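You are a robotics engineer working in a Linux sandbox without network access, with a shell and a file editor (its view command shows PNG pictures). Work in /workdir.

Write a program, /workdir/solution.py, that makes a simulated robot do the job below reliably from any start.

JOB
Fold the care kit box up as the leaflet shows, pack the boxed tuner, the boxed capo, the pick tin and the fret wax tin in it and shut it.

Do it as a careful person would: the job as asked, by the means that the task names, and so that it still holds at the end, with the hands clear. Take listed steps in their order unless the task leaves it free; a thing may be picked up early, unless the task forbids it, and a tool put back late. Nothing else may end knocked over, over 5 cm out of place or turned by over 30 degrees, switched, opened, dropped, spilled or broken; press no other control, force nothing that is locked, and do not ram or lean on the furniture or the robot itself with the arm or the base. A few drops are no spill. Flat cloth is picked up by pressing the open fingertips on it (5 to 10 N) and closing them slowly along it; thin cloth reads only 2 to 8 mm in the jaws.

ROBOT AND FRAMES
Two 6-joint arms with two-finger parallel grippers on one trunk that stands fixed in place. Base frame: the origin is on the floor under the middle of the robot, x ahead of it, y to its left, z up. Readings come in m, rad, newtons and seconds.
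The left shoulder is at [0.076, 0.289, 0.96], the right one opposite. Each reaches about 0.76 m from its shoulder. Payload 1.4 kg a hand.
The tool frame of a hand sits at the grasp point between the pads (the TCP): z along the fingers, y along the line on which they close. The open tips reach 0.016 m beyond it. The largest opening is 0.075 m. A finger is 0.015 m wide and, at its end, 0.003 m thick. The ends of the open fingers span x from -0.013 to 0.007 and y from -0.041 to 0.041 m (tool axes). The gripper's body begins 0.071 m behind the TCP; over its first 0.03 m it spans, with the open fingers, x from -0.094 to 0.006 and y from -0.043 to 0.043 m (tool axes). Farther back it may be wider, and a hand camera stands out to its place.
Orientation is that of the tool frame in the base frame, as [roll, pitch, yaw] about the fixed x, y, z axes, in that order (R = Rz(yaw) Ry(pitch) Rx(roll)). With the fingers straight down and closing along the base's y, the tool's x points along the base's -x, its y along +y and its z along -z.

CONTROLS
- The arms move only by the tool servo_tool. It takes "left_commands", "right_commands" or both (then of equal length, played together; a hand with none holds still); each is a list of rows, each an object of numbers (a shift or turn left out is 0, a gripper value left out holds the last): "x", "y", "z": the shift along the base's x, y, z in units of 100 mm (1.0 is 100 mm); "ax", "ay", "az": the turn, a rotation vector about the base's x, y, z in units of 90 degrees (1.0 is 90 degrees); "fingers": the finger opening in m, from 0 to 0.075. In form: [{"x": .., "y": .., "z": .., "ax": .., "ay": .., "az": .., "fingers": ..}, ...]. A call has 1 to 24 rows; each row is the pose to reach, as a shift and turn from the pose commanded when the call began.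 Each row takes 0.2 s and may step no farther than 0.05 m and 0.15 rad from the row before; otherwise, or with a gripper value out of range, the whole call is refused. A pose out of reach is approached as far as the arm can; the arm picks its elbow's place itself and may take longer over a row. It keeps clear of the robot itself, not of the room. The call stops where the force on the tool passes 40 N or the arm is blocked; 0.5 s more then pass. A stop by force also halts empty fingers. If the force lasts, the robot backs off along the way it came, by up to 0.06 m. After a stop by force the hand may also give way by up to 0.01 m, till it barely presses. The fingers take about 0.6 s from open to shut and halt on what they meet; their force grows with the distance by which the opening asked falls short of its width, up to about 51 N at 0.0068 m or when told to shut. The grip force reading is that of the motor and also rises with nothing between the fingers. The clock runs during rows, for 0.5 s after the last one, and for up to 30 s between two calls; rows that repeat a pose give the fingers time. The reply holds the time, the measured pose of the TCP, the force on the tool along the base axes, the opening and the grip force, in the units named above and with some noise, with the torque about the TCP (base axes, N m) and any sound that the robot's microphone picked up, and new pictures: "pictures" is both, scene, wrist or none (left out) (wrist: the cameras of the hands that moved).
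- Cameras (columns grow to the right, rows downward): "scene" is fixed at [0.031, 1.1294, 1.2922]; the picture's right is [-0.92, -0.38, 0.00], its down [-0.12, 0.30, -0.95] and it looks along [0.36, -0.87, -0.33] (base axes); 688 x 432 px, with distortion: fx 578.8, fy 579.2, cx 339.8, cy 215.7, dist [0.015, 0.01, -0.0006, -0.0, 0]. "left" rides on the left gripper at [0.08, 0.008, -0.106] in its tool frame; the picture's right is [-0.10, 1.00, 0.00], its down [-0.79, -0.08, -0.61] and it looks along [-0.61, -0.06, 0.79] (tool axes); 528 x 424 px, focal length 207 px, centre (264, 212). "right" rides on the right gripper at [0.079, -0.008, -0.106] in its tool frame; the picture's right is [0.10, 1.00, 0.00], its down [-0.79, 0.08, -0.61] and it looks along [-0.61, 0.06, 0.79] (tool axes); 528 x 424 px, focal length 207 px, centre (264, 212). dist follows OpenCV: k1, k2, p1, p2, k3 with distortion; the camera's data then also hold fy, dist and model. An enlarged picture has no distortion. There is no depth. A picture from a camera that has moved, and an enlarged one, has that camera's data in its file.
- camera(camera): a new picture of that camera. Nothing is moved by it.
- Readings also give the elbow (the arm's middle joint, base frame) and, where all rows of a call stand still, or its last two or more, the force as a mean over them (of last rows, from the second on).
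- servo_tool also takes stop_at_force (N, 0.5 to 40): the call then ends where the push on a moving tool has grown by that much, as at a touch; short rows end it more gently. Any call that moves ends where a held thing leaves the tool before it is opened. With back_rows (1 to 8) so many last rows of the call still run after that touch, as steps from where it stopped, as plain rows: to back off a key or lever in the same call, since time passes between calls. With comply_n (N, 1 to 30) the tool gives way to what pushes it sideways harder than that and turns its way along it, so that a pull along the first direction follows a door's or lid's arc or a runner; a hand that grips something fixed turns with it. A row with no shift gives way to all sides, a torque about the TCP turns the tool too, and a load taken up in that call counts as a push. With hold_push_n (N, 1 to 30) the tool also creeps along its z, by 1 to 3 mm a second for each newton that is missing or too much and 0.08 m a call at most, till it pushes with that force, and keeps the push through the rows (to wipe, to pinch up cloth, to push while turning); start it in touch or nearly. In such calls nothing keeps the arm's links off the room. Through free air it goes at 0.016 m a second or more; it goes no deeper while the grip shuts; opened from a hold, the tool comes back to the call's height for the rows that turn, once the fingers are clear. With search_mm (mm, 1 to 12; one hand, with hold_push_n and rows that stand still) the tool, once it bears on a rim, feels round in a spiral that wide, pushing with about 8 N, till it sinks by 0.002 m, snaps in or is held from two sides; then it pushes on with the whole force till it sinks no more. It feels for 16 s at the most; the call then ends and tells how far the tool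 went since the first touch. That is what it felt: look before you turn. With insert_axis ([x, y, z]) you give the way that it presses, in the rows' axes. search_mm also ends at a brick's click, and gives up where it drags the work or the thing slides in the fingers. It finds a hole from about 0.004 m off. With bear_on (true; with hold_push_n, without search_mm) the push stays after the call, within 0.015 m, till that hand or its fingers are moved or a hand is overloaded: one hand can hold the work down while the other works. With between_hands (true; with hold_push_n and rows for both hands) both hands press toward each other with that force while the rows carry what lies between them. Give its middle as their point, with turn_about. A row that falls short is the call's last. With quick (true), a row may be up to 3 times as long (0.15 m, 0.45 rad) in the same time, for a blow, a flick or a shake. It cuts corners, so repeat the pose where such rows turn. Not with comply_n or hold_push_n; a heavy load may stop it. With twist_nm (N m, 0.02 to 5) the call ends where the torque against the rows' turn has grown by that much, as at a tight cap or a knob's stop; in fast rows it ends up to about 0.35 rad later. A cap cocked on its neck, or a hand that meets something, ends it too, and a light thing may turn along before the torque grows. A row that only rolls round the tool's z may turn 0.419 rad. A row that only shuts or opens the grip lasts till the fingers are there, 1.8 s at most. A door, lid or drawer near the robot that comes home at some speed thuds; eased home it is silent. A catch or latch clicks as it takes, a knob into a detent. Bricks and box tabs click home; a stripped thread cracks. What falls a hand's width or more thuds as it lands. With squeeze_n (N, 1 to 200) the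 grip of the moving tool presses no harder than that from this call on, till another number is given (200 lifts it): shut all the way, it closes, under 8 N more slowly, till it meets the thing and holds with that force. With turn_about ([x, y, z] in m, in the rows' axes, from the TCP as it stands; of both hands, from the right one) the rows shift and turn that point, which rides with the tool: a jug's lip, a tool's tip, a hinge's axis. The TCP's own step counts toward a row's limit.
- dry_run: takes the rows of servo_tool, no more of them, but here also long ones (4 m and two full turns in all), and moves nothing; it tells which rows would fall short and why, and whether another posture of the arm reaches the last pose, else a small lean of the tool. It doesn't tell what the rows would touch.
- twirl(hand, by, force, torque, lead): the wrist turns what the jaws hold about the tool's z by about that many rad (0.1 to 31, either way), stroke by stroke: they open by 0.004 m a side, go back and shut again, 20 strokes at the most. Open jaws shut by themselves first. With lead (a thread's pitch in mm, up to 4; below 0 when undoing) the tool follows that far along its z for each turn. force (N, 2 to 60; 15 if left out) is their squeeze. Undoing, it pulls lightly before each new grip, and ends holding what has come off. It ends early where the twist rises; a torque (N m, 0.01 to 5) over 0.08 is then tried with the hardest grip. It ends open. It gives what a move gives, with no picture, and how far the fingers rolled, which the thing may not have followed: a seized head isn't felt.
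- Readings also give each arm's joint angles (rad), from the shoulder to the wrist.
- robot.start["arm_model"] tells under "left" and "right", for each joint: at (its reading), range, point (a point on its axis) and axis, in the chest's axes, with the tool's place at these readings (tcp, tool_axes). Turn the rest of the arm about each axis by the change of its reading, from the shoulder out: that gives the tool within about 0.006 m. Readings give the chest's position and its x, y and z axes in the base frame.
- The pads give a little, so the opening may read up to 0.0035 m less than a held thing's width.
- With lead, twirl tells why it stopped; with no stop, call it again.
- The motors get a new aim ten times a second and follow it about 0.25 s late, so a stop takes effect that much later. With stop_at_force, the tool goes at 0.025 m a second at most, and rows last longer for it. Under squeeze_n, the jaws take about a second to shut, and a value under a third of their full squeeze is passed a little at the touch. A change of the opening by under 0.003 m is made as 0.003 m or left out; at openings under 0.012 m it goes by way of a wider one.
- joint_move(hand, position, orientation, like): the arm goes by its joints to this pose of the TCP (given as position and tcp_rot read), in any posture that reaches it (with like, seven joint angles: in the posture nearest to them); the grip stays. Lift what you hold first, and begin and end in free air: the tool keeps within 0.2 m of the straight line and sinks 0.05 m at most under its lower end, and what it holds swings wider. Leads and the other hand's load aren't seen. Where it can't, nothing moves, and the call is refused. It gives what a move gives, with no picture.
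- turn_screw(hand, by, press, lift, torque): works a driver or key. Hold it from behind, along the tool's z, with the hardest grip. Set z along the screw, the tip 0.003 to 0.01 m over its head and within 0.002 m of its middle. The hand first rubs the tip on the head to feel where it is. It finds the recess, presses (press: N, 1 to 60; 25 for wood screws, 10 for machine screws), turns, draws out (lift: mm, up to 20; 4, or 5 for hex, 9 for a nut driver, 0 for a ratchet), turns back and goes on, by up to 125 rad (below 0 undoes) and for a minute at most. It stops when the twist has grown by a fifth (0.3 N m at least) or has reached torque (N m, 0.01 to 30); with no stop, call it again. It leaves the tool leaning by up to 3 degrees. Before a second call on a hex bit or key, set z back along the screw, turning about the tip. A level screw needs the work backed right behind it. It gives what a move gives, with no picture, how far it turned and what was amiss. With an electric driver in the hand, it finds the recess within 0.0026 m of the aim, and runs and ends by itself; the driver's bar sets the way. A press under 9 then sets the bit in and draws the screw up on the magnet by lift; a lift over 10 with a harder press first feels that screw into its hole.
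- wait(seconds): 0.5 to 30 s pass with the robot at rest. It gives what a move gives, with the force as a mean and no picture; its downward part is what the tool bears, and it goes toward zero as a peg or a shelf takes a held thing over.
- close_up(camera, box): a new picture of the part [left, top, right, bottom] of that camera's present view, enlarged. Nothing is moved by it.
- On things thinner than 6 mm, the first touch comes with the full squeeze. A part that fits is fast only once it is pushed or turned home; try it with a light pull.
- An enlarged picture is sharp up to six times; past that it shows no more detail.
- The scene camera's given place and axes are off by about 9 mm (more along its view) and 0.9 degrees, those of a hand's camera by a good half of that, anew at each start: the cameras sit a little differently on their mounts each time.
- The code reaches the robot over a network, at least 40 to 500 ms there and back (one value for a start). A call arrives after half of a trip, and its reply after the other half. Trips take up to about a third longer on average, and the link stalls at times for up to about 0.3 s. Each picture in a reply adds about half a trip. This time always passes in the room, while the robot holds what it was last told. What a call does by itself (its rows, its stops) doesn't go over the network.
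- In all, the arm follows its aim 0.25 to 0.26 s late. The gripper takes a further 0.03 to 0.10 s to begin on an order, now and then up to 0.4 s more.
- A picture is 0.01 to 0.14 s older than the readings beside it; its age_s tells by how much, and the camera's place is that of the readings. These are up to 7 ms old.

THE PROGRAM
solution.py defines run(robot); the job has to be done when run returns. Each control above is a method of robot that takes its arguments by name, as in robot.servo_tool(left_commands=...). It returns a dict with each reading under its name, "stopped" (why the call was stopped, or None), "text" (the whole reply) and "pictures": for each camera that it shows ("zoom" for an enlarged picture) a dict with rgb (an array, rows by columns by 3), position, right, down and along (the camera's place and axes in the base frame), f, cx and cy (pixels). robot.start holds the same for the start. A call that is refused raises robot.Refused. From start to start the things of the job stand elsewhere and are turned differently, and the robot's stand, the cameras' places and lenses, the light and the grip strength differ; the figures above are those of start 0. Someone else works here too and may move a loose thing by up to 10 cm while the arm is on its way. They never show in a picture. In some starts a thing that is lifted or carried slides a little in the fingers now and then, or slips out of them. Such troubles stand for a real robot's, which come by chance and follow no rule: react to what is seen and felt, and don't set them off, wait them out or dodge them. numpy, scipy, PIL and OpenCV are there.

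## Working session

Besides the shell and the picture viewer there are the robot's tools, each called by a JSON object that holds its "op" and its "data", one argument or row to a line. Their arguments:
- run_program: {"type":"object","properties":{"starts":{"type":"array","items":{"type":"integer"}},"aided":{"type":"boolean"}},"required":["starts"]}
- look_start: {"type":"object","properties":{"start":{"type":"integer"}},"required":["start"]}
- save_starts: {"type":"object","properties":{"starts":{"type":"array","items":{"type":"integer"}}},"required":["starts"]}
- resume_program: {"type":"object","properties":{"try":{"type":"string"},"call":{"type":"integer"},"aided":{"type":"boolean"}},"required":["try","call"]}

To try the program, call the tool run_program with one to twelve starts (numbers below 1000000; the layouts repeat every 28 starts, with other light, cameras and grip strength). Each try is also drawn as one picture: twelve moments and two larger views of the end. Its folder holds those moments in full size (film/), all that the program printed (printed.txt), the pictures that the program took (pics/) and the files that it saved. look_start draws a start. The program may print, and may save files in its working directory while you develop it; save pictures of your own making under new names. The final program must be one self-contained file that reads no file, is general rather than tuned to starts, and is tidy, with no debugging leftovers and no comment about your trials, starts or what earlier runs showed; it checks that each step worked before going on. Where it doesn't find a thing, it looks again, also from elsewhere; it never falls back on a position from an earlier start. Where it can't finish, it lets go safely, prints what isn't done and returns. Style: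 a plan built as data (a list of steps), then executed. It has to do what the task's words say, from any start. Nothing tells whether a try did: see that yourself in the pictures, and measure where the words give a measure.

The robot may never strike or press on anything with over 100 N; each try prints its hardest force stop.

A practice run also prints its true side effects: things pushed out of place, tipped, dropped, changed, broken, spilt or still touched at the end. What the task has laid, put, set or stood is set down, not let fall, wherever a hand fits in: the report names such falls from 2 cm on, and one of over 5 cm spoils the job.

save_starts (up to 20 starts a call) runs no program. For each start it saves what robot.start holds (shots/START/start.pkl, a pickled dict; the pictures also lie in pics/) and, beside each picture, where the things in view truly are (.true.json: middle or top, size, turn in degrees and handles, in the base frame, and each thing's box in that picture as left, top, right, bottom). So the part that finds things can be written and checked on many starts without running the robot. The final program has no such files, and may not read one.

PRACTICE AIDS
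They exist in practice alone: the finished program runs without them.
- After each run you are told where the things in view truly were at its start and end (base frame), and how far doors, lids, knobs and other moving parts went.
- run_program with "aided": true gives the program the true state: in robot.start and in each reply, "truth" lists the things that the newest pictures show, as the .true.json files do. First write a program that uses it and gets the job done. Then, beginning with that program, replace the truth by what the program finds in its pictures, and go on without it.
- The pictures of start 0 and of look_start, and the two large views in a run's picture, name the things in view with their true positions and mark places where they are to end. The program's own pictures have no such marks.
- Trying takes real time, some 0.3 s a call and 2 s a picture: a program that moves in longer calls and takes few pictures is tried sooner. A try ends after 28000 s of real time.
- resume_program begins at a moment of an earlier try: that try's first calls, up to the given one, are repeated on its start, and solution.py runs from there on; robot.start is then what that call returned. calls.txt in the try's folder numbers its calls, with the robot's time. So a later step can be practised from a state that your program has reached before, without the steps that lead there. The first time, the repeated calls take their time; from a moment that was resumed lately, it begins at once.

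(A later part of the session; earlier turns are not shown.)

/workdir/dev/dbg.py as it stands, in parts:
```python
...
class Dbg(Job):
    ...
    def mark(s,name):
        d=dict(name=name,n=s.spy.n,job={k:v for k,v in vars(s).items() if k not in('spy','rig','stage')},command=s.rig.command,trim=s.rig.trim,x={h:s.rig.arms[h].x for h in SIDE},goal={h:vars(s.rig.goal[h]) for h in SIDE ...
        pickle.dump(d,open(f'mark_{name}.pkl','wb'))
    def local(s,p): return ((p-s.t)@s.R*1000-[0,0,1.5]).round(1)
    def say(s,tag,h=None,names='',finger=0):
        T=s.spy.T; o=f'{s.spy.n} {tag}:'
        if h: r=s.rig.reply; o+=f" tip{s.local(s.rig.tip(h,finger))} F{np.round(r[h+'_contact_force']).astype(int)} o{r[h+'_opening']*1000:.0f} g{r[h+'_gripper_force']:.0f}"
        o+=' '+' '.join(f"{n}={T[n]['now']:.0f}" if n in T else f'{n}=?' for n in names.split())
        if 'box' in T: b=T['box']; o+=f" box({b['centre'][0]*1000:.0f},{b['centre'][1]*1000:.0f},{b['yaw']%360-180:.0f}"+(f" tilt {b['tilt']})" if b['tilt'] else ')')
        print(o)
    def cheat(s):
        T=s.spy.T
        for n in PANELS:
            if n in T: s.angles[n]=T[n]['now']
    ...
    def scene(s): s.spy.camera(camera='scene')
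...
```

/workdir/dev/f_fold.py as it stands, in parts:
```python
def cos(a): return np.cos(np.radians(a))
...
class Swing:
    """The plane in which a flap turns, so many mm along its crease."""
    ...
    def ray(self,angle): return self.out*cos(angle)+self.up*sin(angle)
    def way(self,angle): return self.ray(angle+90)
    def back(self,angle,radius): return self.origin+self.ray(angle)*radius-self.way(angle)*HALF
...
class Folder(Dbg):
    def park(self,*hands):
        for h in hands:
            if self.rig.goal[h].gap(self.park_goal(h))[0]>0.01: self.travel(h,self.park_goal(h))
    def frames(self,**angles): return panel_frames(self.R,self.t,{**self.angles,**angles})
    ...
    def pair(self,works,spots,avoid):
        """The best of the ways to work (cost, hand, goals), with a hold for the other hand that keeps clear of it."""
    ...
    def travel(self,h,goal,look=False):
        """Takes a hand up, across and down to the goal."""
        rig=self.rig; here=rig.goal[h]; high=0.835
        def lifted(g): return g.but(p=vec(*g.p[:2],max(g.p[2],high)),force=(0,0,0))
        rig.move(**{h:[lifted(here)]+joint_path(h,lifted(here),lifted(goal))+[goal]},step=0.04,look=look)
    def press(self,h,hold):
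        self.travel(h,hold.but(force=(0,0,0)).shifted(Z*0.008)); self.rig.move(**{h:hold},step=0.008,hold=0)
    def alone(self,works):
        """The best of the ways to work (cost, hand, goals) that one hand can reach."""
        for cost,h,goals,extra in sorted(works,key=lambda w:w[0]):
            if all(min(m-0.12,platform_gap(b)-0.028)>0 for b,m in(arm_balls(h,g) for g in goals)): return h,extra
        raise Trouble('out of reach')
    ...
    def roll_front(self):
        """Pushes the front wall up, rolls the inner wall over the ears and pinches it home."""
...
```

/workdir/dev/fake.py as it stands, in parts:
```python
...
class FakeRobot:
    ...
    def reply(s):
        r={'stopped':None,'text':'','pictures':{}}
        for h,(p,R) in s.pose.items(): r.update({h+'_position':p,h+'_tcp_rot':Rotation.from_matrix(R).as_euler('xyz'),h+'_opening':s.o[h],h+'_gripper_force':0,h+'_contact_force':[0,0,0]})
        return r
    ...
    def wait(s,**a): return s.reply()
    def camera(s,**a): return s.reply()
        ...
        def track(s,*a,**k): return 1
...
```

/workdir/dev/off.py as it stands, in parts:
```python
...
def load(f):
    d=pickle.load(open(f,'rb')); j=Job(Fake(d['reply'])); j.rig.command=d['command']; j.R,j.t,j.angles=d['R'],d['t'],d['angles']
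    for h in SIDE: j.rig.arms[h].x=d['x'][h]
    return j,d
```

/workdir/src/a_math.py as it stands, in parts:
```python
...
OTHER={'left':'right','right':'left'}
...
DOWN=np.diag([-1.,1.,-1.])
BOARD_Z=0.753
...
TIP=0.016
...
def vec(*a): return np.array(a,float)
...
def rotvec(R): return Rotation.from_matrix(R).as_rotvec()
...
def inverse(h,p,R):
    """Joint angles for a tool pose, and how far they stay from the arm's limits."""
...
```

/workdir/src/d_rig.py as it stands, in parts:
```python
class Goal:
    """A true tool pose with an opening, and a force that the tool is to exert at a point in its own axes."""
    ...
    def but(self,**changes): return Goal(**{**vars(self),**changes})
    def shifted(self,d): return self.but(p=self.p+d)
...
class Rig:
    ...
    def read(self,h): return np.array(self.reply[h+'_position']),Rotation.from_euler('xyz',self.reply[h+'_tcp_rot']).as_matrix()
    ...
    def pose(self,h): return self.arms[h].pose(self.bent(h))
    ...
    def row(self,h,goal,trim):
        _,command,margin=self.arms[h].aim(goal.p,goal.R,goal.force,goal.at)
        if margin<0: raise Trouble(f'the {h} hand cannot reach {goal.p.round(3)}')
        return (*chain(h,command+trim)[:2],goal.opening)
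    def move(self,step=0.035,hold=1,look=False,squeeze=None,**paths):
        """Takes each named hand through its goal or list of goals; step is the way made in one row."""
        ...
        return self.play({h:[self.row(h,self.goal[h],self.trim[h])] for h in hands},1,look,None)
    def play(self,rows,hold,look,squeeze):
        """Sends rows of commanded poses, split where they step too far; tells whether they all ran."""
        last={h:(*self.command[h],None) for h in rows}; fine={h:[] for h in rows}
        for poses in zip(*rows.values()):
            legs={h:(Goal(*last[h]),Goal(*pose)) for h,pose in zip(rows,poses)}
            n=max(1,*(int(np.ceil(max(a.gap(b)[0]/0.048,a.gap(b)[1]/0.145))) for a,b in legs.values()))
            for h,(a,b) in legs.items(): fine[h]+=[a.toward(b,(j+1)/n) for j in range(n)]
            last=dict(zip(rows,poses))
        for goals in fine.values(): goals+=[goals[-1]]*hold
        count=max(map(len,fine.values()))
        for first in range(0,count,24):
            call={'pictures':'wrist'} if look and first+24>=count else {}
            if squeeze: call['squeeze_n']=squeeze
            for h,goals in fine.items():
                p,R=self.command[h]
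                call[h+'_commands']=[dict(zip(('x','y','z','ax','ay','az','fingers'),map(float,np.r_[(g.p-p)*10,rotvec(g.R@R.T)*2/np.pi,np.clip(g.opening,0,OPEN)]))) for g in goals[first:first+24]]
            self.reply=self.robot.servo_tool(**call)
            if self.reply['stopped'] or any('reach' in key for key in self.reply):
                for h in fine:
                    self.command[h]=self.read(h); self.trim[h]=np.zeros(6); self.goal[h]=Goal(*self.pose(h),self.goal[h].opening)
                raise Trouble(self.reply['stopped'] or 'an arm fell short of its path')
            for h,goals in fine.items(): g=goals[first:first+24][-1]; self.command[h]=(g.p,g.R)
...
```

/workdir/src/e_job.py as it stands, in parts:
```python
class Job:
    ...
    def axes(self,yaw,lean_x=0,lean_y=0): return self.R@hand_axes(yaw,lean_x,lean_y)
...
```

```bash
cd /workdir; cat dev/f_fold.py; cat dev/e30.py
```

```text
def cos(a): return np.cos(np.radians(a))
def sin(a): return np.sin(np.radians(a))
class Swing:
    """The plane in which a flap turns, so many mm along its crease."""
    def __init__(self,frames,name,along):
        panel=PANELS[name]; R,t=frames[panel.parent]
        self.origin=t+R@(panel.crease+np.abs(panel.axis)*along/1000); self.out,self.up,self.axis=R@panel.outward,R[:,2],R@panel.axis
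    def ray(self,angle): return self.out*cos(angle)+self.up*sin(angle)
    def way(self,angle): return self.ray(angle+90)
    def back(self,angle,radius): return self.origin+self.ray(angle)*radius-self.way(angle)*HALF
def jaws_along(direction,finger):
    """Fingers down, with this finger on the side to which the direction points."""
    y=unit(direction*[1,1,0])*finger
    return np.array([np.cross(y,-Z),y,-Z]).T
EAR=0.002
class Contact:
    """A spot on the card that a fingertip pushes one way with some force, and the card's shape at that moment."""
    def __init__(self,point,way,push,frames): self.point,self.way,self.push,self.frames=point,way,push,frames
    def leading(self,R,opening,finger,up=0.0):
        """The spot of the finger, so far above its end, that goes first; finger 0 stands for the closed pair."""
        u=np.tanh(5*self.way@R); back,thick=0.011+0.77*up,0.003+0.21*up
        y=finger*(opening+thick)/2+u[1]*thick*(1-abs(finger)/2)
        return vec((0.005-back)/2+u[0]*(0.005+back)/2,y,TIP-up)
    def goal(self,R,opening,finger):
        at=self.leading(R,opening,finger)
        return Goal(self.point-R@at,R,opening,self.way*self.push,at)
    def usable(self,h,name,R,opening,finger):
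        """Whether the fingertip, and nothing else of the arm, would touch the card."""
        if (self.leading(R,opening,finger)-self.leading(R,opening,finger,0.03))@(self.way@R)<-0.0015: return False
        balls,margin=arm_balls(h,self.goal(R,opening,finger)); n=len(FINGER)
        idle=np.delete(balls,np.arange(n*(finger<0),n*(1+(finger<=0))),0)
        return margin>0.12 and platform_gap(balls)>0.028 and card_gap(balls,self.frames,[name])>0.003 and card_gap(idle,{name:self.frames[name]})>0.005
def search_axes(h,usable,stages):
    """The hand's axes at each stage of a stroke, with the least leaning and turning, and their cost."""
    grid=corners(np.arange(-135,136,22.5),(-30,-20,-10,0,10,20),SIDE[h]*vec(-10,0,10,20,30,40))
    axes=np.array([hand_axes(*g) for g in grid]); lean=np.hypot(grid[:,1],grid[:,2])/2/stages
    turns=np.degrees(np.arccos(np.clip((np.einsum('aij,bij->ab',axes,axes)-1)/2,-1,1)))
    queue=sorted((cost,(i,)) for i,cost in enumerate(lean)); seen=set()
    while queue:
        cost,route=heapq.heappop(queue); k,i=len(route)-1,route[-1]
        if (k,i) in seen: continue
        seen.add((k,i))
        if not usable(k,axes[i]): continue
        if k==stages-1: return cost,axes[list(route)]
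        for j in np.flatnonzero(turns[i]<33):
            if (k+1,j) not in seen: heapq.heappush(queue,(cost+lean[j]+turns[i,j]**2/400,route+(j,)))
    return None
def backed(goal,distance): return goal.but(p=goal.p-goal.R[:,2]*distance,force=(0,0,0))
def joint_path(h,a,b):
    """Goals from a to b along which the joints turn evenly."""
    qa,qb=inverse(h,a.p,a.R)[0],inverse(h,b.p,b.R)[0]; n=int(np.abs(qb-qa).max()/0.35)+1
    return [Goal(*chain(h,qa+(qb-qa)*(i+1)/n)[:2],b.opening) for i in range(n)]
class Folder(Dbg):
    def park(self,*hands):
        for h in hands:
            if self.rig.goal[h].gap(self.park_goal(h))[0]>0.01: self.travel(h,self.park_goal(h))
    def frames(self,**angles): return panel_frames(self.R,self.t,{**self.angles,**angles})
    def holds(self,h,spots,avoid):
        """Ways for a hand to press on one of the spots, the best first; avoid lists the card's shapes meanwhile."""
        s=SIDE[h]; out=[]
        for rank,(name,x,y) in enumerate(spots):
            R,t=self.frames()[name]; point=t+R@vec(x/1000,y/1000,HALF)
            for yaw in(-90,-45,0,45,90):
                for lean_x in(-20,0,15):
                    for lean_y in(0,15,30,42):
                        goal=tip_goal(point,self.axes(-s*yaw,lean_x,s*lean_y),force=-Z*24); balls,margin=arm_balls(h,goal)
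                        room=min(margin-0.12,platform_gap(balls)-0.028)
                        if room>0:
                            room=min(card_gap(balls[balls[:,2]>point[2]+0.008],f) for f in avoid)
                            if room>0.004: out.append((rank*4+np.hypot(lean_x,lean_y)/3-min(room,0.012)*1000,goal,balls))
        return sorted(out,key=lambda c:c[0])
    def pair(self,works,spots,avoid):
        """The best of the ways to work (cost, hand, goals), with a hold for the other hand that keeps clear of it."""
        holds={}; best=None
        for cost,h,goals,extra in sorted(works,key=lambda w:w[0]):
            if best and cost>best[0]+12: break
            arms=[arm_balls(h,g) for g in goals]
            if min(min(m-0.12,platform_gap(b)-0.028) for b,m in arms)<0: continue
            if h not in holds: holds[h]=self.holds(OTHER[h],spots,avoid)
            swept=np.concatenate([b for b,_ in arms])
            for price,hold,balls in holds[h]:
                if ball_gap(swept,balls)>0.033:
                    if best is None or cost+price<best[0]: best=(cost+price,h,hold,extra)
                    break
        if best is None: raise Trouble('no way for the two hands to reach')
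        return best[1:]
    def travel(self,h,goal,look=False):
        """Takes a hand up, across and down to the goal."""
        rig=self.rig; here=rig.goal[h]; high=0.835
        def lifted(g): return g.but(p=vec(*g.p[:2],max(g.p[2],high)),force=(0,0,0))
        rig.move(**{h:[lifted(here)]+joint_path(h,lifted(here),lifted(goal))+[goal]},step=0.04,look=look)
    def press(self,h,hold):
        self.travel(h,hold.but(force=(0,0,0)).shifted(Z*0.008)); self.rig.move(**{h:hold},step=0.008,hold=0)
    def alone(self,works):
        """The best of the ways to work (cost, hand, goals) that one hand can reach."""
        for cost,h,goals,extra in sorted(works,key=lambda w:w[0]):
            if all(min(m-0.12,platform_gap(b)-0.028)>0 for b,m in(arm_balls(h,g) for g in goals)): return h,extra
        raise Trouble('out of reach')
    def stances(self,name,alongs):
        """Hands, swings, outer fingers and hand axes for working on a flap, with their costs."""
        for rank,(h,along) in enumerate(alongs):
            s=Swing(self.frames(),name,along)
            for finger in(1,-1):
                for lean in(0,12,-12,22,-22,32,-32):
                    R=turn(s.out,lean)@jaws_along(s.out,finger)
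                    yield rank*2+abs(lean)+self.rig.goal[h].gap(Goal(s.origin,R,0))[1]*3,h,s,finger,R
    def pry(self,name,width,inner,alongs,top):
        """Starts a flat flap: one finger bears on the card, the other grips the flap's edge, and the hand rocks."""
        rig=self.rig; rest=self.angles.get(name,0); span=inner+width*cos(rest); wide=min(OPEN,span+0.007)
        def stand(s,R,finger,tilt,opening,press,above=0,creep=0):
            return tip_goal(s.origin-s.out*(inner-creep)+Z*(HALF+above),turn(s.axis,tilt)@R,opening,-finger,-Z*press)
        works=[(cost,h,[stand(s,R,f,-2.5,wide,0,above=0.06),stand(s,R,f,-2.5,wide,0),stand(s,R,f,top,span,0)],(s,R,f)) for cost,h,s,f,R in self.stances(name,alongs)]
        works=[w for w in works if card_gap(np.concatenate([b[b[:,2]>BOARD_Z+0.03] for b in(arm_balls(w[1],g)[0] for g in w[2])]),self.frames())>-0.009]
        h,(s,R,finger)=self.alone(works); print(name,h,finger,np.degrees(rotvec(R@DOWN)).round())
        self.park(OTHER[h])
        self.travel(h,stand(s,R,finger,-2.5,wide,0,above=0.006)); rig.settle(h)
        middle=finger_end(R,0,0)
        rig.move(**{h:stand(s,R,finger,-2.5,wide,24).but(at=middle)},step=0.008,hold=0); print(self.local(rig.tip(h,-finger)),self.local(rig.tip(h,finger)))
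        rig.move(**{h:stand(s,R,finger,-2.5,span,24).but(at=middle,opening=span-0.005)},squeeze=22,hold=3); self.say('grip',h,name,-finger)
        path=[]
        for u in np.linspace(0,1,6):
            t=top*u; rise=(width*sin(rest+3)+inner*sin(t))/width; gap=inner*cos(t)+width*np.sqrt(1-rise**2)-0.005*u
            path.append(stand(s,R,finger,t,gap,24,creep=0.005*u).but(opening=gap-0.005))
        rig.move(**{h:path},hold=0,look=True); self.say(f'tilt {gap:.3f}',h,name,-finger)
        rig.move(**{h:[stand(s,R,finger,top,OPEN,20,creep=0.005)]*2+[stand(s,R,finger,top,OPEN,0,0.003,0.005),stand(s,R,finger,0,OPEN,0,0.06)]},look=True); self.cheat(); print(self.track(h),self.t); self.say('up',h,name)
    def fold_over(self,name,width,crease,alongs,spots,top,dwell=8):
        """Pushes a started flap over its crease while the other hand holds the card down."""
        rig=self.rig; rest=self.angles[name]
        def route(s,R,finger):
            R=turn(s.axis,-7)@R
            def on_edge(a):
                force=s.way(a)*(0.017*crease*(a-rest/2)/width+0.3)-s.ray(a)*np.interp(a,(30,55),(5,0))
                return tip_goal(s.back(a,width)-Z*min(0.012,width*sin(rest)-0.002),R,0.06,finger,force)
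            def on_face(a):
                r=width-0.011
                return tip_goal(s.back(a,r),R,0.06,finger,s.way(a)*(0.013*crease*a/r))
            beside=on_edge(rest).but(force=(0,0,0)).shifted(s.out*0.007)
            return [beside.shifted(Z*0.035),beside]+[on_edge(a) for a in np.linspace(rest,85,8)]+[on_face(a) for a in np.linspace(95,top,6)]
        works=[(cost,h,[r[0].shifted(Z*0.03),r[1],r[9],r[-1]],(r,f)) for cost,h,s,f,R in self.stances(name,alongs) for r in[route(s,R,f)]]
        h,hold,(path,finger)=self.pair(works,spots,[self.frames(**{name:a}) for a in(rest,90,top)])
        print(name,h,finger,'hold',self.local(hold.p),np.degrees(rotvec(hold.R@DOWN)).round())
        self.travel(h,path[0]); self.press(OTHER[h],hold)
        rig.move(**{h:path[1:7]},step=0.008,hold=0,look=True); self.say('mid',h,name,finger)
        rig.move(**{h:path[7:]},step=0.012,hold=0,look=True); self.say('top',h,name,finger)
        rig.robot.wait(seconds=dwell)
        rig.move(**{h:path[:-7:-1]+[path[-7].but(force=(0,0,0)).shifted(Z*0.04)]},look=True); self.say('free',h,name,finger)
        self.cheat(); print(self.track(h),self.t)
        self.park(OTHER[h])
    def slide(self,t,yaw):
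        """Slides the flat blank to a new place under a fingertip of each hand."""
        rig=self.rig; R=turn(Z,yaw); paths={}
        for h,spot in(('left',vec(-0.01,0.06,HALF)),('right',vec(-0.01,-0.18,HALF))):
            a,b=self.t+self.R@spot,t+R@spot; pull=unit(b-a)*min(4.5,np.linalg.norm(b-a)*400)
            works=[(np.hypot(x,y),h,[tip_goal(p,axes) for p in(a+Z*0.08,a,b)],axes) for x in(0,-15,-30) for y in(0,15,30) for axes in[hand_axes(0,x,SIDE[h]*y)]]
            axes=self.alone(works)[1]
            paths[h]=[tip_goal(a+Z*0.007,axes),tip_goal(a,axes,force=-Z*11),tip_goal(a,axes,force=pull-Z*11),tip_goal(b,axes,force=pull-Z*11),tip_goal(b,axes,force=-Z*9),tip_goal(b+Z*0.004,axes),tip_goal(b+Z*0.09,axes,OPEN)]
            self.travel(h,paths[h][0])
        rig.move(**{h:p[1:-1] for h,p in paths.items()},step=0.01,hold=0); rig.move(**{h:p[-1] for h,p in paths.items()},look=True)
        self.R,self.t=R,t
        for h in SIDE: print(self.track(h,shift=0.015,reaches=(25,16,10,6,3,3)),self.t)
        self.say('slid')
    def sweeps(self,name,contacts,hands):
        """Ways for a fingertip to push a panel through the contacts, as works for pair or alone."""
        works=[]
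        for price,h in hands:
            for opening,finger in((0,0),(0.034,1),(0.034,-1)):
                found=search_axes(h,lambda k,R:contacts[k].usable(h,name,R,opening,finger),len(contacts))
                if found:
                    goals=[c.goal(R,opening,finger) for c,R in zip(contacts,found[1])]
                    works.append((price+found[0],h,[goals[0].shifted(Z*0.06),*goals],(found[1],opening,finger)))
        return works
    def fold_ear(self,name,top,dwell=8):
        """Sweeps an ear round with a fingertip while the other hand holds the card down."""
        rig=self.rig; rest=self.angles.get(name,0); sx,sy=np.sign(PANELS[name].outline[0,:2]); radius=0.042
        def contact(a,off=0.0):
            frames=self.frames(**{name:a,name[0]:np.interp(a,(60,130),(88,78))}); s=Swing(frames,name,sx*104)
            return Contact(s.back(a,radius)-s.way(a)*off,s.way(a),0 if off else EAR*(a-rest)*0.5/radius+0.5,frames)
        keys=np.linspace(rest,top,6)
        works=self.sweeps(name,[contact(a) for a in keys],[((SIDE[h]!=sy)*10,h) for h in SIDE])
        spots=[('L',-20,-170),('L',-20,-240)] if sy>0 else [('W',-20,112),('I',-20,155),('L',-20,-250),('LF',-20,-290)]
        h,hold,(axes,*how)=self.pair(works,spots,[self.frames(**{name:a}) for a in(rest,90,top)])
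        print(name,h,how,[np.degrees(rotvec(R@DOWN)).round().astype(int).tolist() for R in axes],'hold',self.local(hold.p),np.degrees(rotvec(hold.R@DOWN)).round())
        between=Slerp(keys,Rotation.from_matrix(axes))
        def goal(a,off=0.0): return contact(a,off).goal(between(a).as_matrix(),*how)
        path=[goal(a) for a in np.linspace(rest,top,16)]; back=[goal(a,0.006) for a in np.linspace(top,top*0.5,5)]
        beside=contact(rest,0.012+0.046*cos(self.angles[name[0]])).goal(axes[0],0.06*abs(how[1]),how[1])
        self.park(h); self.press(OTHER[h],hold); self.travel(h,beside.shifted(Z*0.05))
        rig.move(**{h:[beside,goal(rest,0.012)]+path},step=0.012,hold=0,look=True); self.say('top',h,f'{name} {name[0]}',how[1])
        rig.robot.wait(seconds=dwell)
        rig.move(**{h:back+[back[-1].shifted(Z*0.07)]},look=True); self.say('free',h,f'{name} {name[0]}')
        self.cheat(); print(self.track(h),self.t)
        self.park(OTHER[h],h)
    def set_upright(self,name):
        """Closes the jaws over a side wall, which stands it up straight."""
        rig=self.rig
        def stand(s,R,opening,out=0.0): return tip_goal(s.origin+s.out*out+Z*0.012,turn(s.axis,3)@R,opening)
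        works=[(cost,h,[stand(s,R,0.05).shifted(Z*0.06),stand(s,R,0.05)],(s,R)) for cost,h,s,f,R in self.stances(name,[('left',15),('right',-15)])]
        works=[w for w in works if card_gap(arm_balls(w[1],w[2][1])[0],self.frames(),[name])>0.003]
        h,(s,R)=self.alone(works); self.park(OTHER[h]); self.travel(h,stand(s,R,0.05,0.01).shifted(Z*0.05))
        rig.move(**{h:stand(s,R,0.05,0.01)},step=0.02,hold=0); rig.move(**{h:[stand(s,R,0.03)]+[stand(s,R,0.004)]*2},hold=3,look=True); self.say('pinch',h,name)
        rig.robot.wait(seconds=8)
        rig.move(**{h:[stand(s,R,0.04)]*3+[stand(s,R,0.04).shifted(Z*0.08)]},look=True); self.say('free',h,name); self.cheat(); print(self.track(h),self.t)
    def roll_front(self):
        """Pushes the front wall up, rolls the inner wall over the ears and pinches it home."""
        rig=self.rig; h='left'
        def route(x,lean_x):
            def on_inner(wall,top,inner,push,lean=None,outside=None):
                frames=self.frames(W=wall,T=top,I=inner); s=Swing(frames,'I',x); slope=wall+top+inner; opening=0.0
                point=s.back(inner,0.0454)-s.ray(inner+max(0,72-slope))*0.01; point[2]=max(point[2],BOARD_Z+0.003)
                if outside:
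                    jaws=(Swing(frames,'W',x).back(wall,outside)-point)@self.R; opening=np.linalg.norm(jaws); lean=np.degrees(np.arctan2(-jaws[2],jaws[1]))
                R=self.axes(0,lean_x,lean); at=vec(-0.003,-opening/2-0.003*(slope<140),TIP)
                return Goal(point-R@at,R,opening,s.way(inner+max(0,55-slope))*push-self.R[:,1]*3*bool(outside and push),at)
            def on_wall(wall,push):
                s=Swing(self.frames(),'W',x); R=self.axes(0,lean_x,45); at=vec(-0.003,OPEN/2,TIP)
                return Goal(s.back(wall,0.049)-s.ray(max(wall,45))*0.012-R@at,R,OPEN,s.way(max(wall,45))*push,at)
            curl=[on_inner(0,0,0,0,40).shifted(self.R[:,1]*d) for d in(0.012,-0.008)]+[on_inner(0,a,b,f,lean) for a,b,f,lean in((12,12,5,36),(18,18,4,28),(22,30,4,20),(24,46,4,18),(24,64,4,18),(24,84,5,18),(40,88,6,18),(58,88,6,18))]
            start=[on_inner(*k) for k in((0,40,78,3,18),(0,35,60,3,22),(18,35,60,4,28),(35,35,60,4,30),(52,35,60,4,32))]
            rise=[on_wall(22,0).shifted(self.R[:,1]*0.015)]+[on_wall(a,3.5) for a in(25,40,55,70,85)]
            tuck=[on_inner(*k,outside=r) for *k,r in((85,28,45,0,0.037),(85,35,60,3,0.037),(85,40,75,5,0.033),(86,52,82,6,0.026),(86,66,86,6,0.019),(87,80,88,4,0.014),(90,90,90,0,0.0127))]
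            return curl,start,rise,tuck
        works=[(abs(lean)+abs(x)/10,h,[a[0].shifted(Z*0.05),a[0],a[-1],c[0],c[-1],d[2],d[-1]],(a,b,c,d)) for x in(0,-15) for lean in(0,-12,12) for a,b,c,d in[route(x,lean)]]
        h,hold,(curl,start,rise,tuck)=self.pair(works,[('base',x,y) for y in(-20,-35) for x in(0,20,-20)],[self.frames()])
        print('hold',self.local(hold.p),np.degrees(rotvec(hold.R@DOWN)).round())
        def go(part,finger=-1): rig.move(**{h:part},step=0.01,hold=2,look=True); self.say('roll',h,'W T I F N FF NF',finger)
        if self.stage!='curled':
            self.travel(h,curl[0].shifted(Z*0.05)); self.press(OTHER[h],hold)
            go(curl[:8]); go(curl[8:]); rig.robot.wait(seconds=6); go(start); rig.robot.wait(seconds=3)
            rig.move(**{h:backed(start[-1],0.05)}); self.travel(h,rise[0].shifted(Z*0.06),look=True); self.say('curled',h,'W T I F N FF NF'); self.mark('curled')
        go(rise,1); go(tuck[:2]); go(tuck[2:3]); go(tuck[3:4]); go(tuck[4:5]); go(tuck[5:])
        rig.move(**{h:[tuck[-1].but(opening=0)]*4},squeeze=200,look=True); self.say('pinch',h,'W T I F N FF NF',-1)
        rig.robot.wait(seconds=5)
        rig.move(**{h:[tuck[-1].but(opening=0.04)]*3+[tuck[-1].but(opening=0.04).shifted(Z*0.09)]},look=True); self.say('free',h,'W T I F N FF NF',-1)
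        self.cheat(); print(self.track(h),self.t)
        self.park(OTHER[h],h)
def run(robot):
    j=Folder(robot); rig=j.rig
    if j.stage=='upright':
        for top in(32,36):
            j.pry('I',0.0454,0.015,[('left',a) for a in(-22,22)],top); j.say('pried',None,'W T I')
            if j.angles['T']+j.angles['I']>10: break
        j.mark('Ip')
    j.roll_front(); j.mark('front')
    j.scene(); j.say('end',None,'F N FF NF FB NB')
```

View /workdir/start0/pics/000_scene.png

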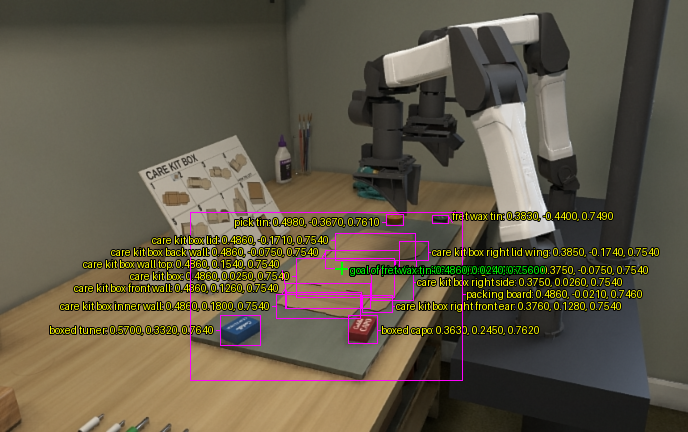

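```bash
cd /workdir; cat runs/050_start10/printed.txt | head -40; cat runs/051_start10/printed.txt | head -40; ls runs/051_start10 runs/051_start10/pics runs/051_start10/film; ls pics shots/10 shots/10/pics; python3 - <<'P'
import json
t=json.load(open('shots/10/pics/000_scene.true.json'))
for x in (t if isinstance(t,list) else t.get('things',t)):
    if 'care kit' in x['name']: print(x)
P
```

```text
hold [ -1.5 -28.2  14.2] [ 29. -21.  -6.]
134 roll: tip[ -3.5 160.1  26.1] F[ 1  5 -2] o0 g44 W=2 T=21 I=27 F=80 N=78 FF=? NF=84 box(388,25,-7)
135 roll: tip[ -4.2 130.2  37.1] F[-2  5  2] o0 g44 W=9 T=? I=59 F=80 N=78 FF=64 NF=84 box(388,25,-6)
136 roll: tip[ -3.7 105.6  55.1] F[ 2  4 -1] o0 g45 W=34 T=24 I=64 F=? N=78 FF=66 NF=84 box(388,26,-6)
137 roll: tip[-3.7 66.  58.7] F[0 2 7] o55 g0 W=67 T=24 I=70 F=? N=78 FF=88 NF=84 box(388,26,-6)
138 roll: tip[-3.2 54.3 55.1] F[2 0 8] o49 g2 W=79 T=23 I=71 F=? N=77 FF=106 NF=92 box(388,26,-6)
139 roll: tip[-3.2 40.9 47.8] F[-2  2 11] o41 g2 W=93 T=23 I=71 F=? N=81 FF=126 NF=111 box(389,26,-6)
140 roll: tip[-3.3 40.1 47.6] F[ 1  5 24] o38 g2 W=93 T=26 I=68 F=? N=82 FF=127 NF=112 box(389,26,-6)
141 roll: tip[-5.6 41.4 43.4] F[ 3  4 30] o36 g17 W=93 T=27 I=69 F=? N=83 FF=128 NF=112 box(389,26,-6)
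Traceback (most recent call last):
  File "solution.py", line 711, in run
    j.roll_front(); j.mark('front')
    ~~~~~~~~~~~~^^
  File "solution.py", line 698, in roll_front
    rig.move(**{h:part},step=0.01,hold=2,look=True); self.say('roll',h,'W T I F N FF NF',-1)
    ~~~~~~~~^^^^^^^^^^^^^^^^^^^^^^^^^^^^^^^^^^^^^^^
  File "solution.py", line 326, in move
    return self.play(rows,hold,look,squeeze)
           ~~~~~~~~~^^^^^^^^^^^^^^^^^^^^^^^^
  File "solution.py", line 353, in play
    raise Trouble(self.reply['stopped'] or 'an arm fell short of its path')
<run_path>.Trouble: stopped in row 6 (left hand): the force on the tool passed its limit at 40 N (the readings are from after the stop); the commanded pose is now the measured one
hold [ -1.5 -28.2  14.2] [ 29. -21.  -6.]
134 roll: tip[ -4.5 125.7  34.6] F[0 5 0] o0 g44 W=8 T=24 I=70 F=? N=78 FF=64 NF=84 box(388,25,-6)
135 roll: tip[ -5.3 104.9  24.3] F[-1  4  3] o0 g44 W=6 T=23 I=116 F=? N=78 FF=76 NF=84 box(388,25,-6)
137 roll: tip[-3.6 79.4 58.7] F[ 4  0 -2] o0 g44 W=1 T=9 I=69 F=? N=78 FF=76 NF=84 box(389,27,-6)
140 curled: tip[ -1.8 104.   94.8] F[0 0 2] o75 g0 W=1 T=? I=69 F=80 N=78 FF=76 NF=84 box(390,27,-6)
141 roll: tip[-3.3 74.4 38.1] F[ 5  0 -2] o75 g0 W=-0 T=? I=69 F=80 N=77 FF=76 NF=84 box(390,28,-6)
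142 roll: tip[-2.2 37.4 53. ] F[ 4 -1 -2] o45 g0 W=-0 T=8 I=69 F=? N=77 FF=76 NF=84 box(390,28,-6)
143 roll: tip[-1.2 43.3 39.8] F[-3  1  2] o39 g0 W=-0 T=8 I=69 F=? N=77 FF=76 NF=84 box(390,28,-6)
144 roll: tip[-1.5 53.5 26.5] F[-2  1  1] o33 g0 W=-0 T=8 I=69 F=? N=77 FF=76 NF=84 box(390,28,-6)
145 roll: tip[-3.3 63.1 18.2] F[-4  3  1] o26 g0 W=-0 T=8 I=69 F=? N=77 FF=76 NF=84 box(391,28,-6)
146 roll: tip[-1.6 68.4 12.6] F[-4  2  0] o10 g0 W=-0 T=8 I=69 F=? N=77 FF=76 NF=84 box(391,29,-6)
147 pinch: tip[-1.2 72.8 12.7] F[-1  2  0] o0 g44 W=-0 T=8 I=69 F=? N=77 FF=76 NF=84 box(391,29,-6)
149 free: tip[-2.7 51.7 97.1] F[ 0  0 -2] o40 g0 W=-0 T=? I=69 F=80 N=77 FF=76 NF=84 box(391,29,-6)
0.75 [0.3811 0.0326 0.7545]
152 end: F=? N=? FF=76 NF=84 FB=? NB=? box(389,25,-6)
runs/051_start10:
calls.txt
film
film.png
fit_149_l.png
log.jsonl
mark_curled.pkl
mark_front.pkl
pics
printed.txt
solution.py

runs/051_start10/film:
00_374s.png
01_374s.png
02_399s.png
03_399s.png
04_399s.png
05_421s.png
06_421s.png
07_438s.png
08_438s.png
09_438s.png
10_438s.png
11_438s.png

runs/051_start10/pics:
176_left.json
176_left.png
180_left.json
180_left.png
181_left.json
181_left.png
184_left.json
184_left.png
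187_left.json
187_left.png
188_left.json
188_left.png
189_left.json
189_left.png
190_left.json
190_left.png
191_left.json
191_left.png
192_left.json
192_left.png
193_left.json
193_left.png
195_left.json
195_left.png
197_left.json
197_left.png
200_scene.json
200_scene.png
pics:

shots/10:
pics
start.pkl

shots/10/pics:
000_left.json
000_left.png
000_left.true.json
000_right.json
000_right.png
000_right.true.json
000_scene.json
000_scene.png
000_scene.true.json
{'name': 'care kit box', 'centre': [0.423, 0.015, 0.754], 'size': [0.173, 0.153, 0.003], 'yaw': -178.0, 'tilt': 0, 'foot_top_z': [0.753, 0.756], 'box': [250, 204, 379, 272]}
{'name': 'care kit box inside', 'top': [0.423, 0.014, 0.756], 'size': [0.146, 0.116], 'yaw': -178.0}
{'name': 'care kit box right front ear', 'centre': [0.309, 0.114, 0.754], 'handles': [[0.313, 0.137, 0.754]], 'moves': 'turns', 'axis': [1.0, 0.03, 0.0], 'pivot': [0.31, 0.085, 0.754], 'now': -0.0, 'shut_open': [90.0, 0.0], 'box': [333, 271, 374, 299]}
{'name': 'care kit box right lid wing', 'centre': [0.329, -0.187, 0.754], 'handles': [[0.316, -0.199, 0.754]], 'moves': 'turns', 'axis': [-0.03, 1.0, 0.0], 'pivot': [0.348, -0.184, 0.754], 'now': 0.0, 'shut_open': [90.0, 0.0], 'box': [387, 180, 424, 211]}
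{'name': 'care kit box lid', 'centre': [0.429, -0.181, 0.754], 'moves': 'turns', 'axis': [-1.0, -0.03, 0.0], 'pivot': [0.427, -0.109, 0.754], 'now': 0.0, 'shut_open': [90.0, 0.0], 'box': [306, 165, 408, 211]}
{'name': 'care kit box right back ear', 'centre': [0.316, -0.088, 0.754], 'handles': [[0.321, -0.109, 0.754]], 'moves': 'turns', 'axis': [-1.0, -0.03, 0.0], 'pivot': [0.314, -0.061, 0.754], 'now': 0.0, 'shut_open': [90.0, 0.0], 'box': [380, 211, 409, 230]}
{'name': 'care kit box wall top', 'centre': [0.419, 0.143, 0.754], 'moves': 'turns', 'axis': [1.0, 0.03, 0.0], 'pivot': [0.419, 0.14, 0.754], 'now': -0.0, 'shut_open': [90.0, 0.0], 'box': [234, 261, 332, 291]}
{'name': 'care kit box inner wall', 'centre': [0.418, 0.17, 0.754], 'handles': [[0.418, 0.186, 0.754]], 'moves': 'turns', 'axis': [1.0, 0.03, 0.0], 'pivot': [0.419, 0.147, 0.754], 'now': 0.0, 'shut_open': [90.0, 0.0], 'box': [220, 263, 330, 309]}
{'name': 'care kit box front wall', 'centre': [0.42, 0.116, 0.754], 'moves': 'turns', 'axis': [1.0, 0.03, 0.0], 'pivot': [0.421, 0.092, 0.754], 'now': -0.0, 'shut_open': [90.0, 0.0], 'box': [233, 245, 346, 290]}
{'name': 'care kit box back wall', 'centre': [0.426, -0.085, 0.754], 'moves': 'turns', 'axis': [-1.0, -0.03, 0.0], 'pivot': [0.426, -0.061, 0.754], 'now': -0.0, 'shut_open': [90.0, 0.0], 'box': [292, 192, 387, 224]}
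{'name': 'care kit box lid flap', 'centre': [0.432, -0.272, 0.754], 'handles': [[0.433, -0.284, 0.754]], 'moves': 'turns', 'axis': [-1.0, -0.03, 0.0], 'pivot': [0.432, -0.252, 0.754], 'now': 0.0, 'shut_open': [90.0, 0.0], 'box': [341, 158, 406, 178]}
{'name': 'care kit box right side', 'centre': [0.313, 0.012, 0.754], 'moves': 'turns', 'axis': [-0.03, 1.0, 0.0], 'pivot': [0.337, 0.012, 0.754], 'now': 0.0, 'shut_open': [90.0, 0.0], 'box': [347, 225, 404, 279]}
```

```bash
cd /workdir; python3 - <<'P'
s=open('src/d_rig.py').read()
s=s.replace('''    def play(self,rows,hold,look,squeeze):''','''    def follow(self,h,goals,limit=18,near=0.0015):
        """Takes a loaded fingertip through the goals one by one, making up for what the load bends the arm."""
        arm=self.arms[h]
        for goal in goals:
            self.goal[h]=goal
            for _ in range(4):
                self.play({h:[self.row(h,goal,self.trim[h])]},1,False,None)
                p,R=self.pose(h); miss=goal.p+goal.R@goal.at-p-R@goal.at
                if np.linalg.norm(self.reply[h+'_contact_force'])>limit: return False
                error=inverse(h,goal.p,goal.R)[0]-inverse(h,p,R)[0]
                self.trim[h]=self.trim[h]+np.clip(error,-0.03,0.03)*0.7
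                if np.linalg.norm(miss)<near*2: break
        return True
    def play(self,rows,hold,look,squeeze):''')
open('src/d_rig.py','w').write(s)
s=open('dev/f_fold.py').read()
i=s.index('    def roll_front(self):')
s=s[:i]+'''    def roll_front(self):
        """Pushes the front wall up, rolls the inner wall over the ears and pinches it home."""
        rig=self.rig; h='left'
        def route(x,lean_x):
            def on_inner(wall,top,inner,push,lean,outside=None):
                s=Swing(self.frames(W=wall,T=top,I=inner),'I',x); slope=wall+top+inner
                point=s.back(inner,0.0454)-s.ray(inner+max(0,72-slope))*0.012; point[2]=max(point[2],BOARD_Z+0.003)
                opening=0.0 if outside is None else 0.078+0.0481*cos(wall)+outside-(point-self.t)@self.R[:,1]
                R=self.axes(0,lean_x,lean); at=vec(-0.003,-opening/2-0.003*(slope<180),TIP)
                return Goal(point-R@at,R,opening,s.way(inner+max(0,55-slope))*push,at)
            curl=[on_inner(0,0,0,0,40).shifted(self.R[:,1]*d) for d in(0.012,-0.008)]+[on_inner(*k) for k in((0,12,12,5,36),(0,18,18,4,28),(2,22,30,4,22),(4,23,44,4,20))]
            rise=[on_inner(*k) for k in((6,23,58,4,20),(16,23,57,4,20),(28,23,56,4,18),(40,22,54,3,15),(52,22,53,3,12),(64,22,52,3,9),(74,22,55,3,6))]
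            tuck=[on_inner(*k) for k in((76,23,68,4,3,0.012),(77,24,82,5,0,0.01),(78,24,96,6,0,0.005),(80,26,110,6,0,0.001),(82,35,118,4,0,0),(86,60,108,2,0,0),(89,80,95,0,0,0))]
            return curl,rise,tuck
        works=[(abs(lean)+abs(x)/10,h,[a[0].shifted(Z*0.05),a[0],b[0],b[-1],c[2],c[-1]],(a,b,c)) for x in(0,-15) for lean in(0,-12,12) for a,b,c in[route(x,lean)]]
        h,hold,(curl,rise,tuck)=self.pair(works,[('base',x,y) for y in(-20,-35,-50) for x in(0,20,-20)],[self.frames()])
        print('hold',self.local(hold.p),np.degrees(rotvec(hold.R@DOWN)).round())
        self.travel(h,curl[0].shifted(Z*0.05)); self.press(OTHER[h],hold)
        rig.move(**{h:curl},step=0.01,hold=0)
        for g in rise+tuck:
            ok=rig.follow(h,[g]); rig.robot.camera(camera=h); self.say(f'roll {self.local(g.p+g.R@g.at)}',h,'W T I F N FF NF',-1)
            if not ok: break
        self.mark('tucked')
        if ok:
            rig.move(**{h:[tuck[-1].but(opening=0)]*4},squeeze=200,look=True); self.say('pinch',h,'W T I F N FF NF',-1)
            rig.robot.wait(seconds=5)
        g=rig.goal[h].but(opening=0.04,force=(0,0,0))
        rig.move(**{h:[g]*3+[g.shifted(Z*0.09)]},look=True); self.say('free',h,'W T I F N FF NF',-1)
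        self.cheat(); print(self.track(h),self.t)
        self.park(OTHER[h],h)
'''
open('dev/f_fold.py','w').write(s)
P
cat > dev/e31.py <<'P'
def run(robot):
    j=Folder(robot); rig=j.rig
    j.roll_front(); j.mark('front')
    j.scene(); j.say('end',None,'W T I F N FF NF FB NB')
P
./mk e31 047 Ip
```

```text
resume 047_start10 call 130
```

{"op": "resume_program", "data": {
  "try": "047_start10",
  "call": 130,
  "aided": true
}}

```text
start 10: the program crashed; ended at 386 s after 3 calls; force stops 1, the hardest at 41 N; side effects: care box is still touched; picture: runs/052_start10/film.png
truly, at the start (base frame, m): care kit box middle [0.423, 0.015, 0.754], turned -178.0 degrees; boxed tuner middle [0.451, 0.339, 0.764], turned 111.0 degrees; care kit box inside top [0.423, 0.014, 0.756], turned -178.0 degrees; boxed capo middle [0.307, 0.292, 0.762], turned -53.0 degrees; pick tin middle [0.38, -0.401, 0.761], turned 11.0 degrees; fret wax tin middle [0.298, -0.387, 0.762], turned -26.0 degrees; care kit box right front ear middle [0.309, 0.114, 0.754], turned to -0.0 degrees (shut 90.0, open 0.0); care kit box right lid wing middle [0.329, -0.187, 0.754], turned to 0.0 degrees (shut 90.0, open 0.0); care kit box lid middle [0.429, -0.181, 0.754], turned to 0.0 degrees (shut 90.0, open 0.0); care kit box right back ear middle [0.316, -0.088, 0.754], turned to 0.0 degrees (shut 90.0, open 0.0); care kit box wall top middle [0.419, 0.143, 0.754], turned to -0.0 degrees (shut 90.0, open 0.0); care kit box inner wall middle [0.418, 0.17, 0.754], turned to 0.0 degrees (shut 90.0, open 0.0); care kit box front wall middle [0.42, 0.116, 0.754], turned to -0.0 degrees (shut 90.0, open 0.0); care kit box back wall middle [0.426, -0.085, 0.754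], turned to -0.0 degrees (shut 90.0, open 0.0); care kit box lid flap middle [0.432, -0.272, 0.754], turned to 0.0 degrees (shut 90.0, open 0.0); care kit box right side middle [0.313, 0.012, 0.754], turned to 0.0 degrees (shut 90.0, open 0.0)
truly, at the end (base frame, m): care kit box middle [0.388, 0.027, 0.754], turned 173.0 degrees; boxed tuner middle [0.451, 0.339, 0.764], turned 111.0 degrees; care kit box inside top [0.387, 0.025, 0.756], turned 173.0 degrees; boxed capo middle [0.307, 0.292, 0.762], turned -53.0 degrees; fret wax tin middle [0.298, -0.387, 0.762], turned -26.0 degrees; packing board middle [0.425, -0.031, 0.746], turned -88.0 degrees; care kit box back wall middle [0.376, -0.073, 0.755], turned to 0.1 degrees (shut 90.0, open 0.0); care kit box inner wall middle [0.405, 0.18, 0.761], turned to 8.8 degrees (shut 90.0, open 0.0); care kit box right back ear middle [0.314, -0.042, 0.784], turned to 82.4 degrees (shut 90.0, open 0.0); care kit box left back ear middle [0.443, -0.055, 0.783], turned to 86.8 degrees (shut 90.0, open 0.0); care kit box wall top middle [0.402, 0.154, 0.755], turned to 4.6 degrees (shut 90.0, open 0.0); care kit box right side middle [0.297, 0.038, 0.778], turned to 77.5 degrees (shut 90.0, open 0.0); care kit box left side middle [0.478, 0.017, 0.778], turned to 79.8 degrees (shut 90.0, open 0.0); care kit box front wall middle [0.399, 0.127, 0.755], turned to 0.1 degrees (shut 90.0, open 0.0); care kit box right front ear middle [0.334, 0.11, 0.784], turned to 84.2 degrees (shut 90.0, open 0.0); care kit box left front ear middle [0.462, 0.105, 0.783], turned to 63.9 degrees (shut 90.0, open 0.0)
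truly, parts that move: care kit box right front ear turns from 90 (shut) to 0 (open) degrees: -0 at the start, -0 to 84.3 on the way, 84.2 at the end; care kit box right lid wing turns from 90 (shut) to 0 (open) degrees: 0 at the start, 0 to 0 on the way, 0 at the end; care kit box lid turns from 90 (shut) to 0 (open) degrees: 0 at the start, 0 to 0 on the way, 0 at the end; care kit box right back ear turns from 90 (shut) to 0 (open) degrees: 0 at the start, 0 to 82.4 on the way, 82.4 at the end; care kit box wall top turns from 90 (shut) to 0 (open) degrees: -0 at the start, -0 to 4.6 on the way, 4.6 at the end; care kit box inner wall turns from 90 (shut) to 0 (open) degrees: 0 at the start, 0 to 8.8 on the way, 8.8 at the end; care kit box front wall turns from 90 (shut) to 0 (open) degrees: -0 at the start, -0.2 to 0.1 on the way, 0.1 at the end; care kit box back wall turns from 90 (shut) to 0 (open) degrees: -0 at the start, -0 to 0.2 on the way, 0.1 at the end
hold [ -1.5 -28.2  14.2] [ 29. -21.  -6.]
Traceback (most recent call last):
  File "solution.py", line 723, in run
    j.roll_front(); j.mark('front')
    ~~~~~~~~~~~~^^
  File "solution.py", line 708, in roll_front
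    self.travel(h,curl[0].shifted(Z*0.05)); self.press(OTHER[h],hold)
                                            ~~~~~~~~~~^^^^^^^^^^^^^^^
  File "solution.py", line 581, in press
    self.travel(h,hold.but(force=(0,0,0)).shifted(Z*0.008)); self.rig.move(**{h:hold},step=0.008,hold=0)
                                                             ~~~~~~~~~~~~~^^^^^^^^^^^^^^^^^^^^^^^^^^^^^^
  File "solution.py", line 326, in move
    return self.play(rows,hold,look,squeeze)
           ~~~~~~~~~^^^^^^^^^^^^^^^^^^^^^^^^
  File "solution.py", line 366, in play
    raise Trouble(self.reply['stopped'] or 'an arm fell short of its path')
<run_path>.Trouble: stopped in row 5 (right hand): the force on the tool passed its limit at 41 N (the readings are from after the stop); the commanded pose is now the measured one
```

```bash
cd /workdir; python3 - <<'P'
import json,numpy as np
for r in('050','051','052'):
    L=[json.loads(l) for l in open(f'runs/{r}_start10/log.jsonl')]
    for d in L[:4]: print(r,d['n'],d['right_position'],d['right_contact_force'],d['right_opening'],d['stopped'])
P
```

```text
050 131 [0.3438, -0.4295, 0.9524] [-0.4, 0.9, -0.1] 0.0749 None
050 132 [0.3797, 0.001, 0.7817] [0.5, -0.9, 2.1] 0.0 None
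050 133 [0.3714, -0.0056, 0.7645] [-6.1, -10.1, 36.1] 0.0 None
050 134 [0.3723, -0.0048, 0.7648] [-6.2, -10.4, 35.9] 0.0 None
051 131 [0.3438, -0.4295, 0.9524] [-0.4, 0.9, -0.1] 0.0749 None
051 132 [0.3797, 0.001, 0.7817] [0.5, -0.9, 2.1] 0.0 None
051 133 [0.3714, -0.0056, 0.7645] [-6.1, -10.1, 36.1] 0.0 None
051 134 [0.3723, -0.0048, 0.7648] [-6.1, -10.2, 35.7] 0.0 None
052 131 [0.3438, -0.4295, 0.9524] [-0.4, 0.9, -0.1] 0.0749 None
052 132 [0.3797, 0.0006, 0.7814] [-1.5, -0.4, 2.0] 0.0 None
052 133 [0.3767, 0.002, 0.7751] [1.0, -0.7, 4.3] 0.0038 stopped in row 5 (right hand): the force on the tool passed its limit at 41 N (the readings are from after the stop); the commanded pose is now the measured one
```

```bash
cd /workdir; python3 - <<'P'
s=open('dev/f_fold.py').read()
old=s[s.index('    def press(self,h,hold):'):s.index('    def alone(self,works):')]
s=s.replace(old,'''    def press(self,h,hold,wanted=27):
        """Sets a fingertip on the card and bears down till the readings tell the wanted force."""
        rig=self.rig; self.travel(h,hold.but(force=(0,0,0)).shifted(Z*0.008)); push=11
        for _ in range(3):
            rig.move(**{h:hold.but(force=-Z*push)},step=0.008); lack=wanted-np.linalg.norm(rig.reply[h+'_contact_force'])
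            if lack<4: break
            push+=lack*0.6
''')
open('dev/f_fold.py','w').write(s)
P
./mk e31 047 Ip
```

```text
resume 047_start10 call 130
```

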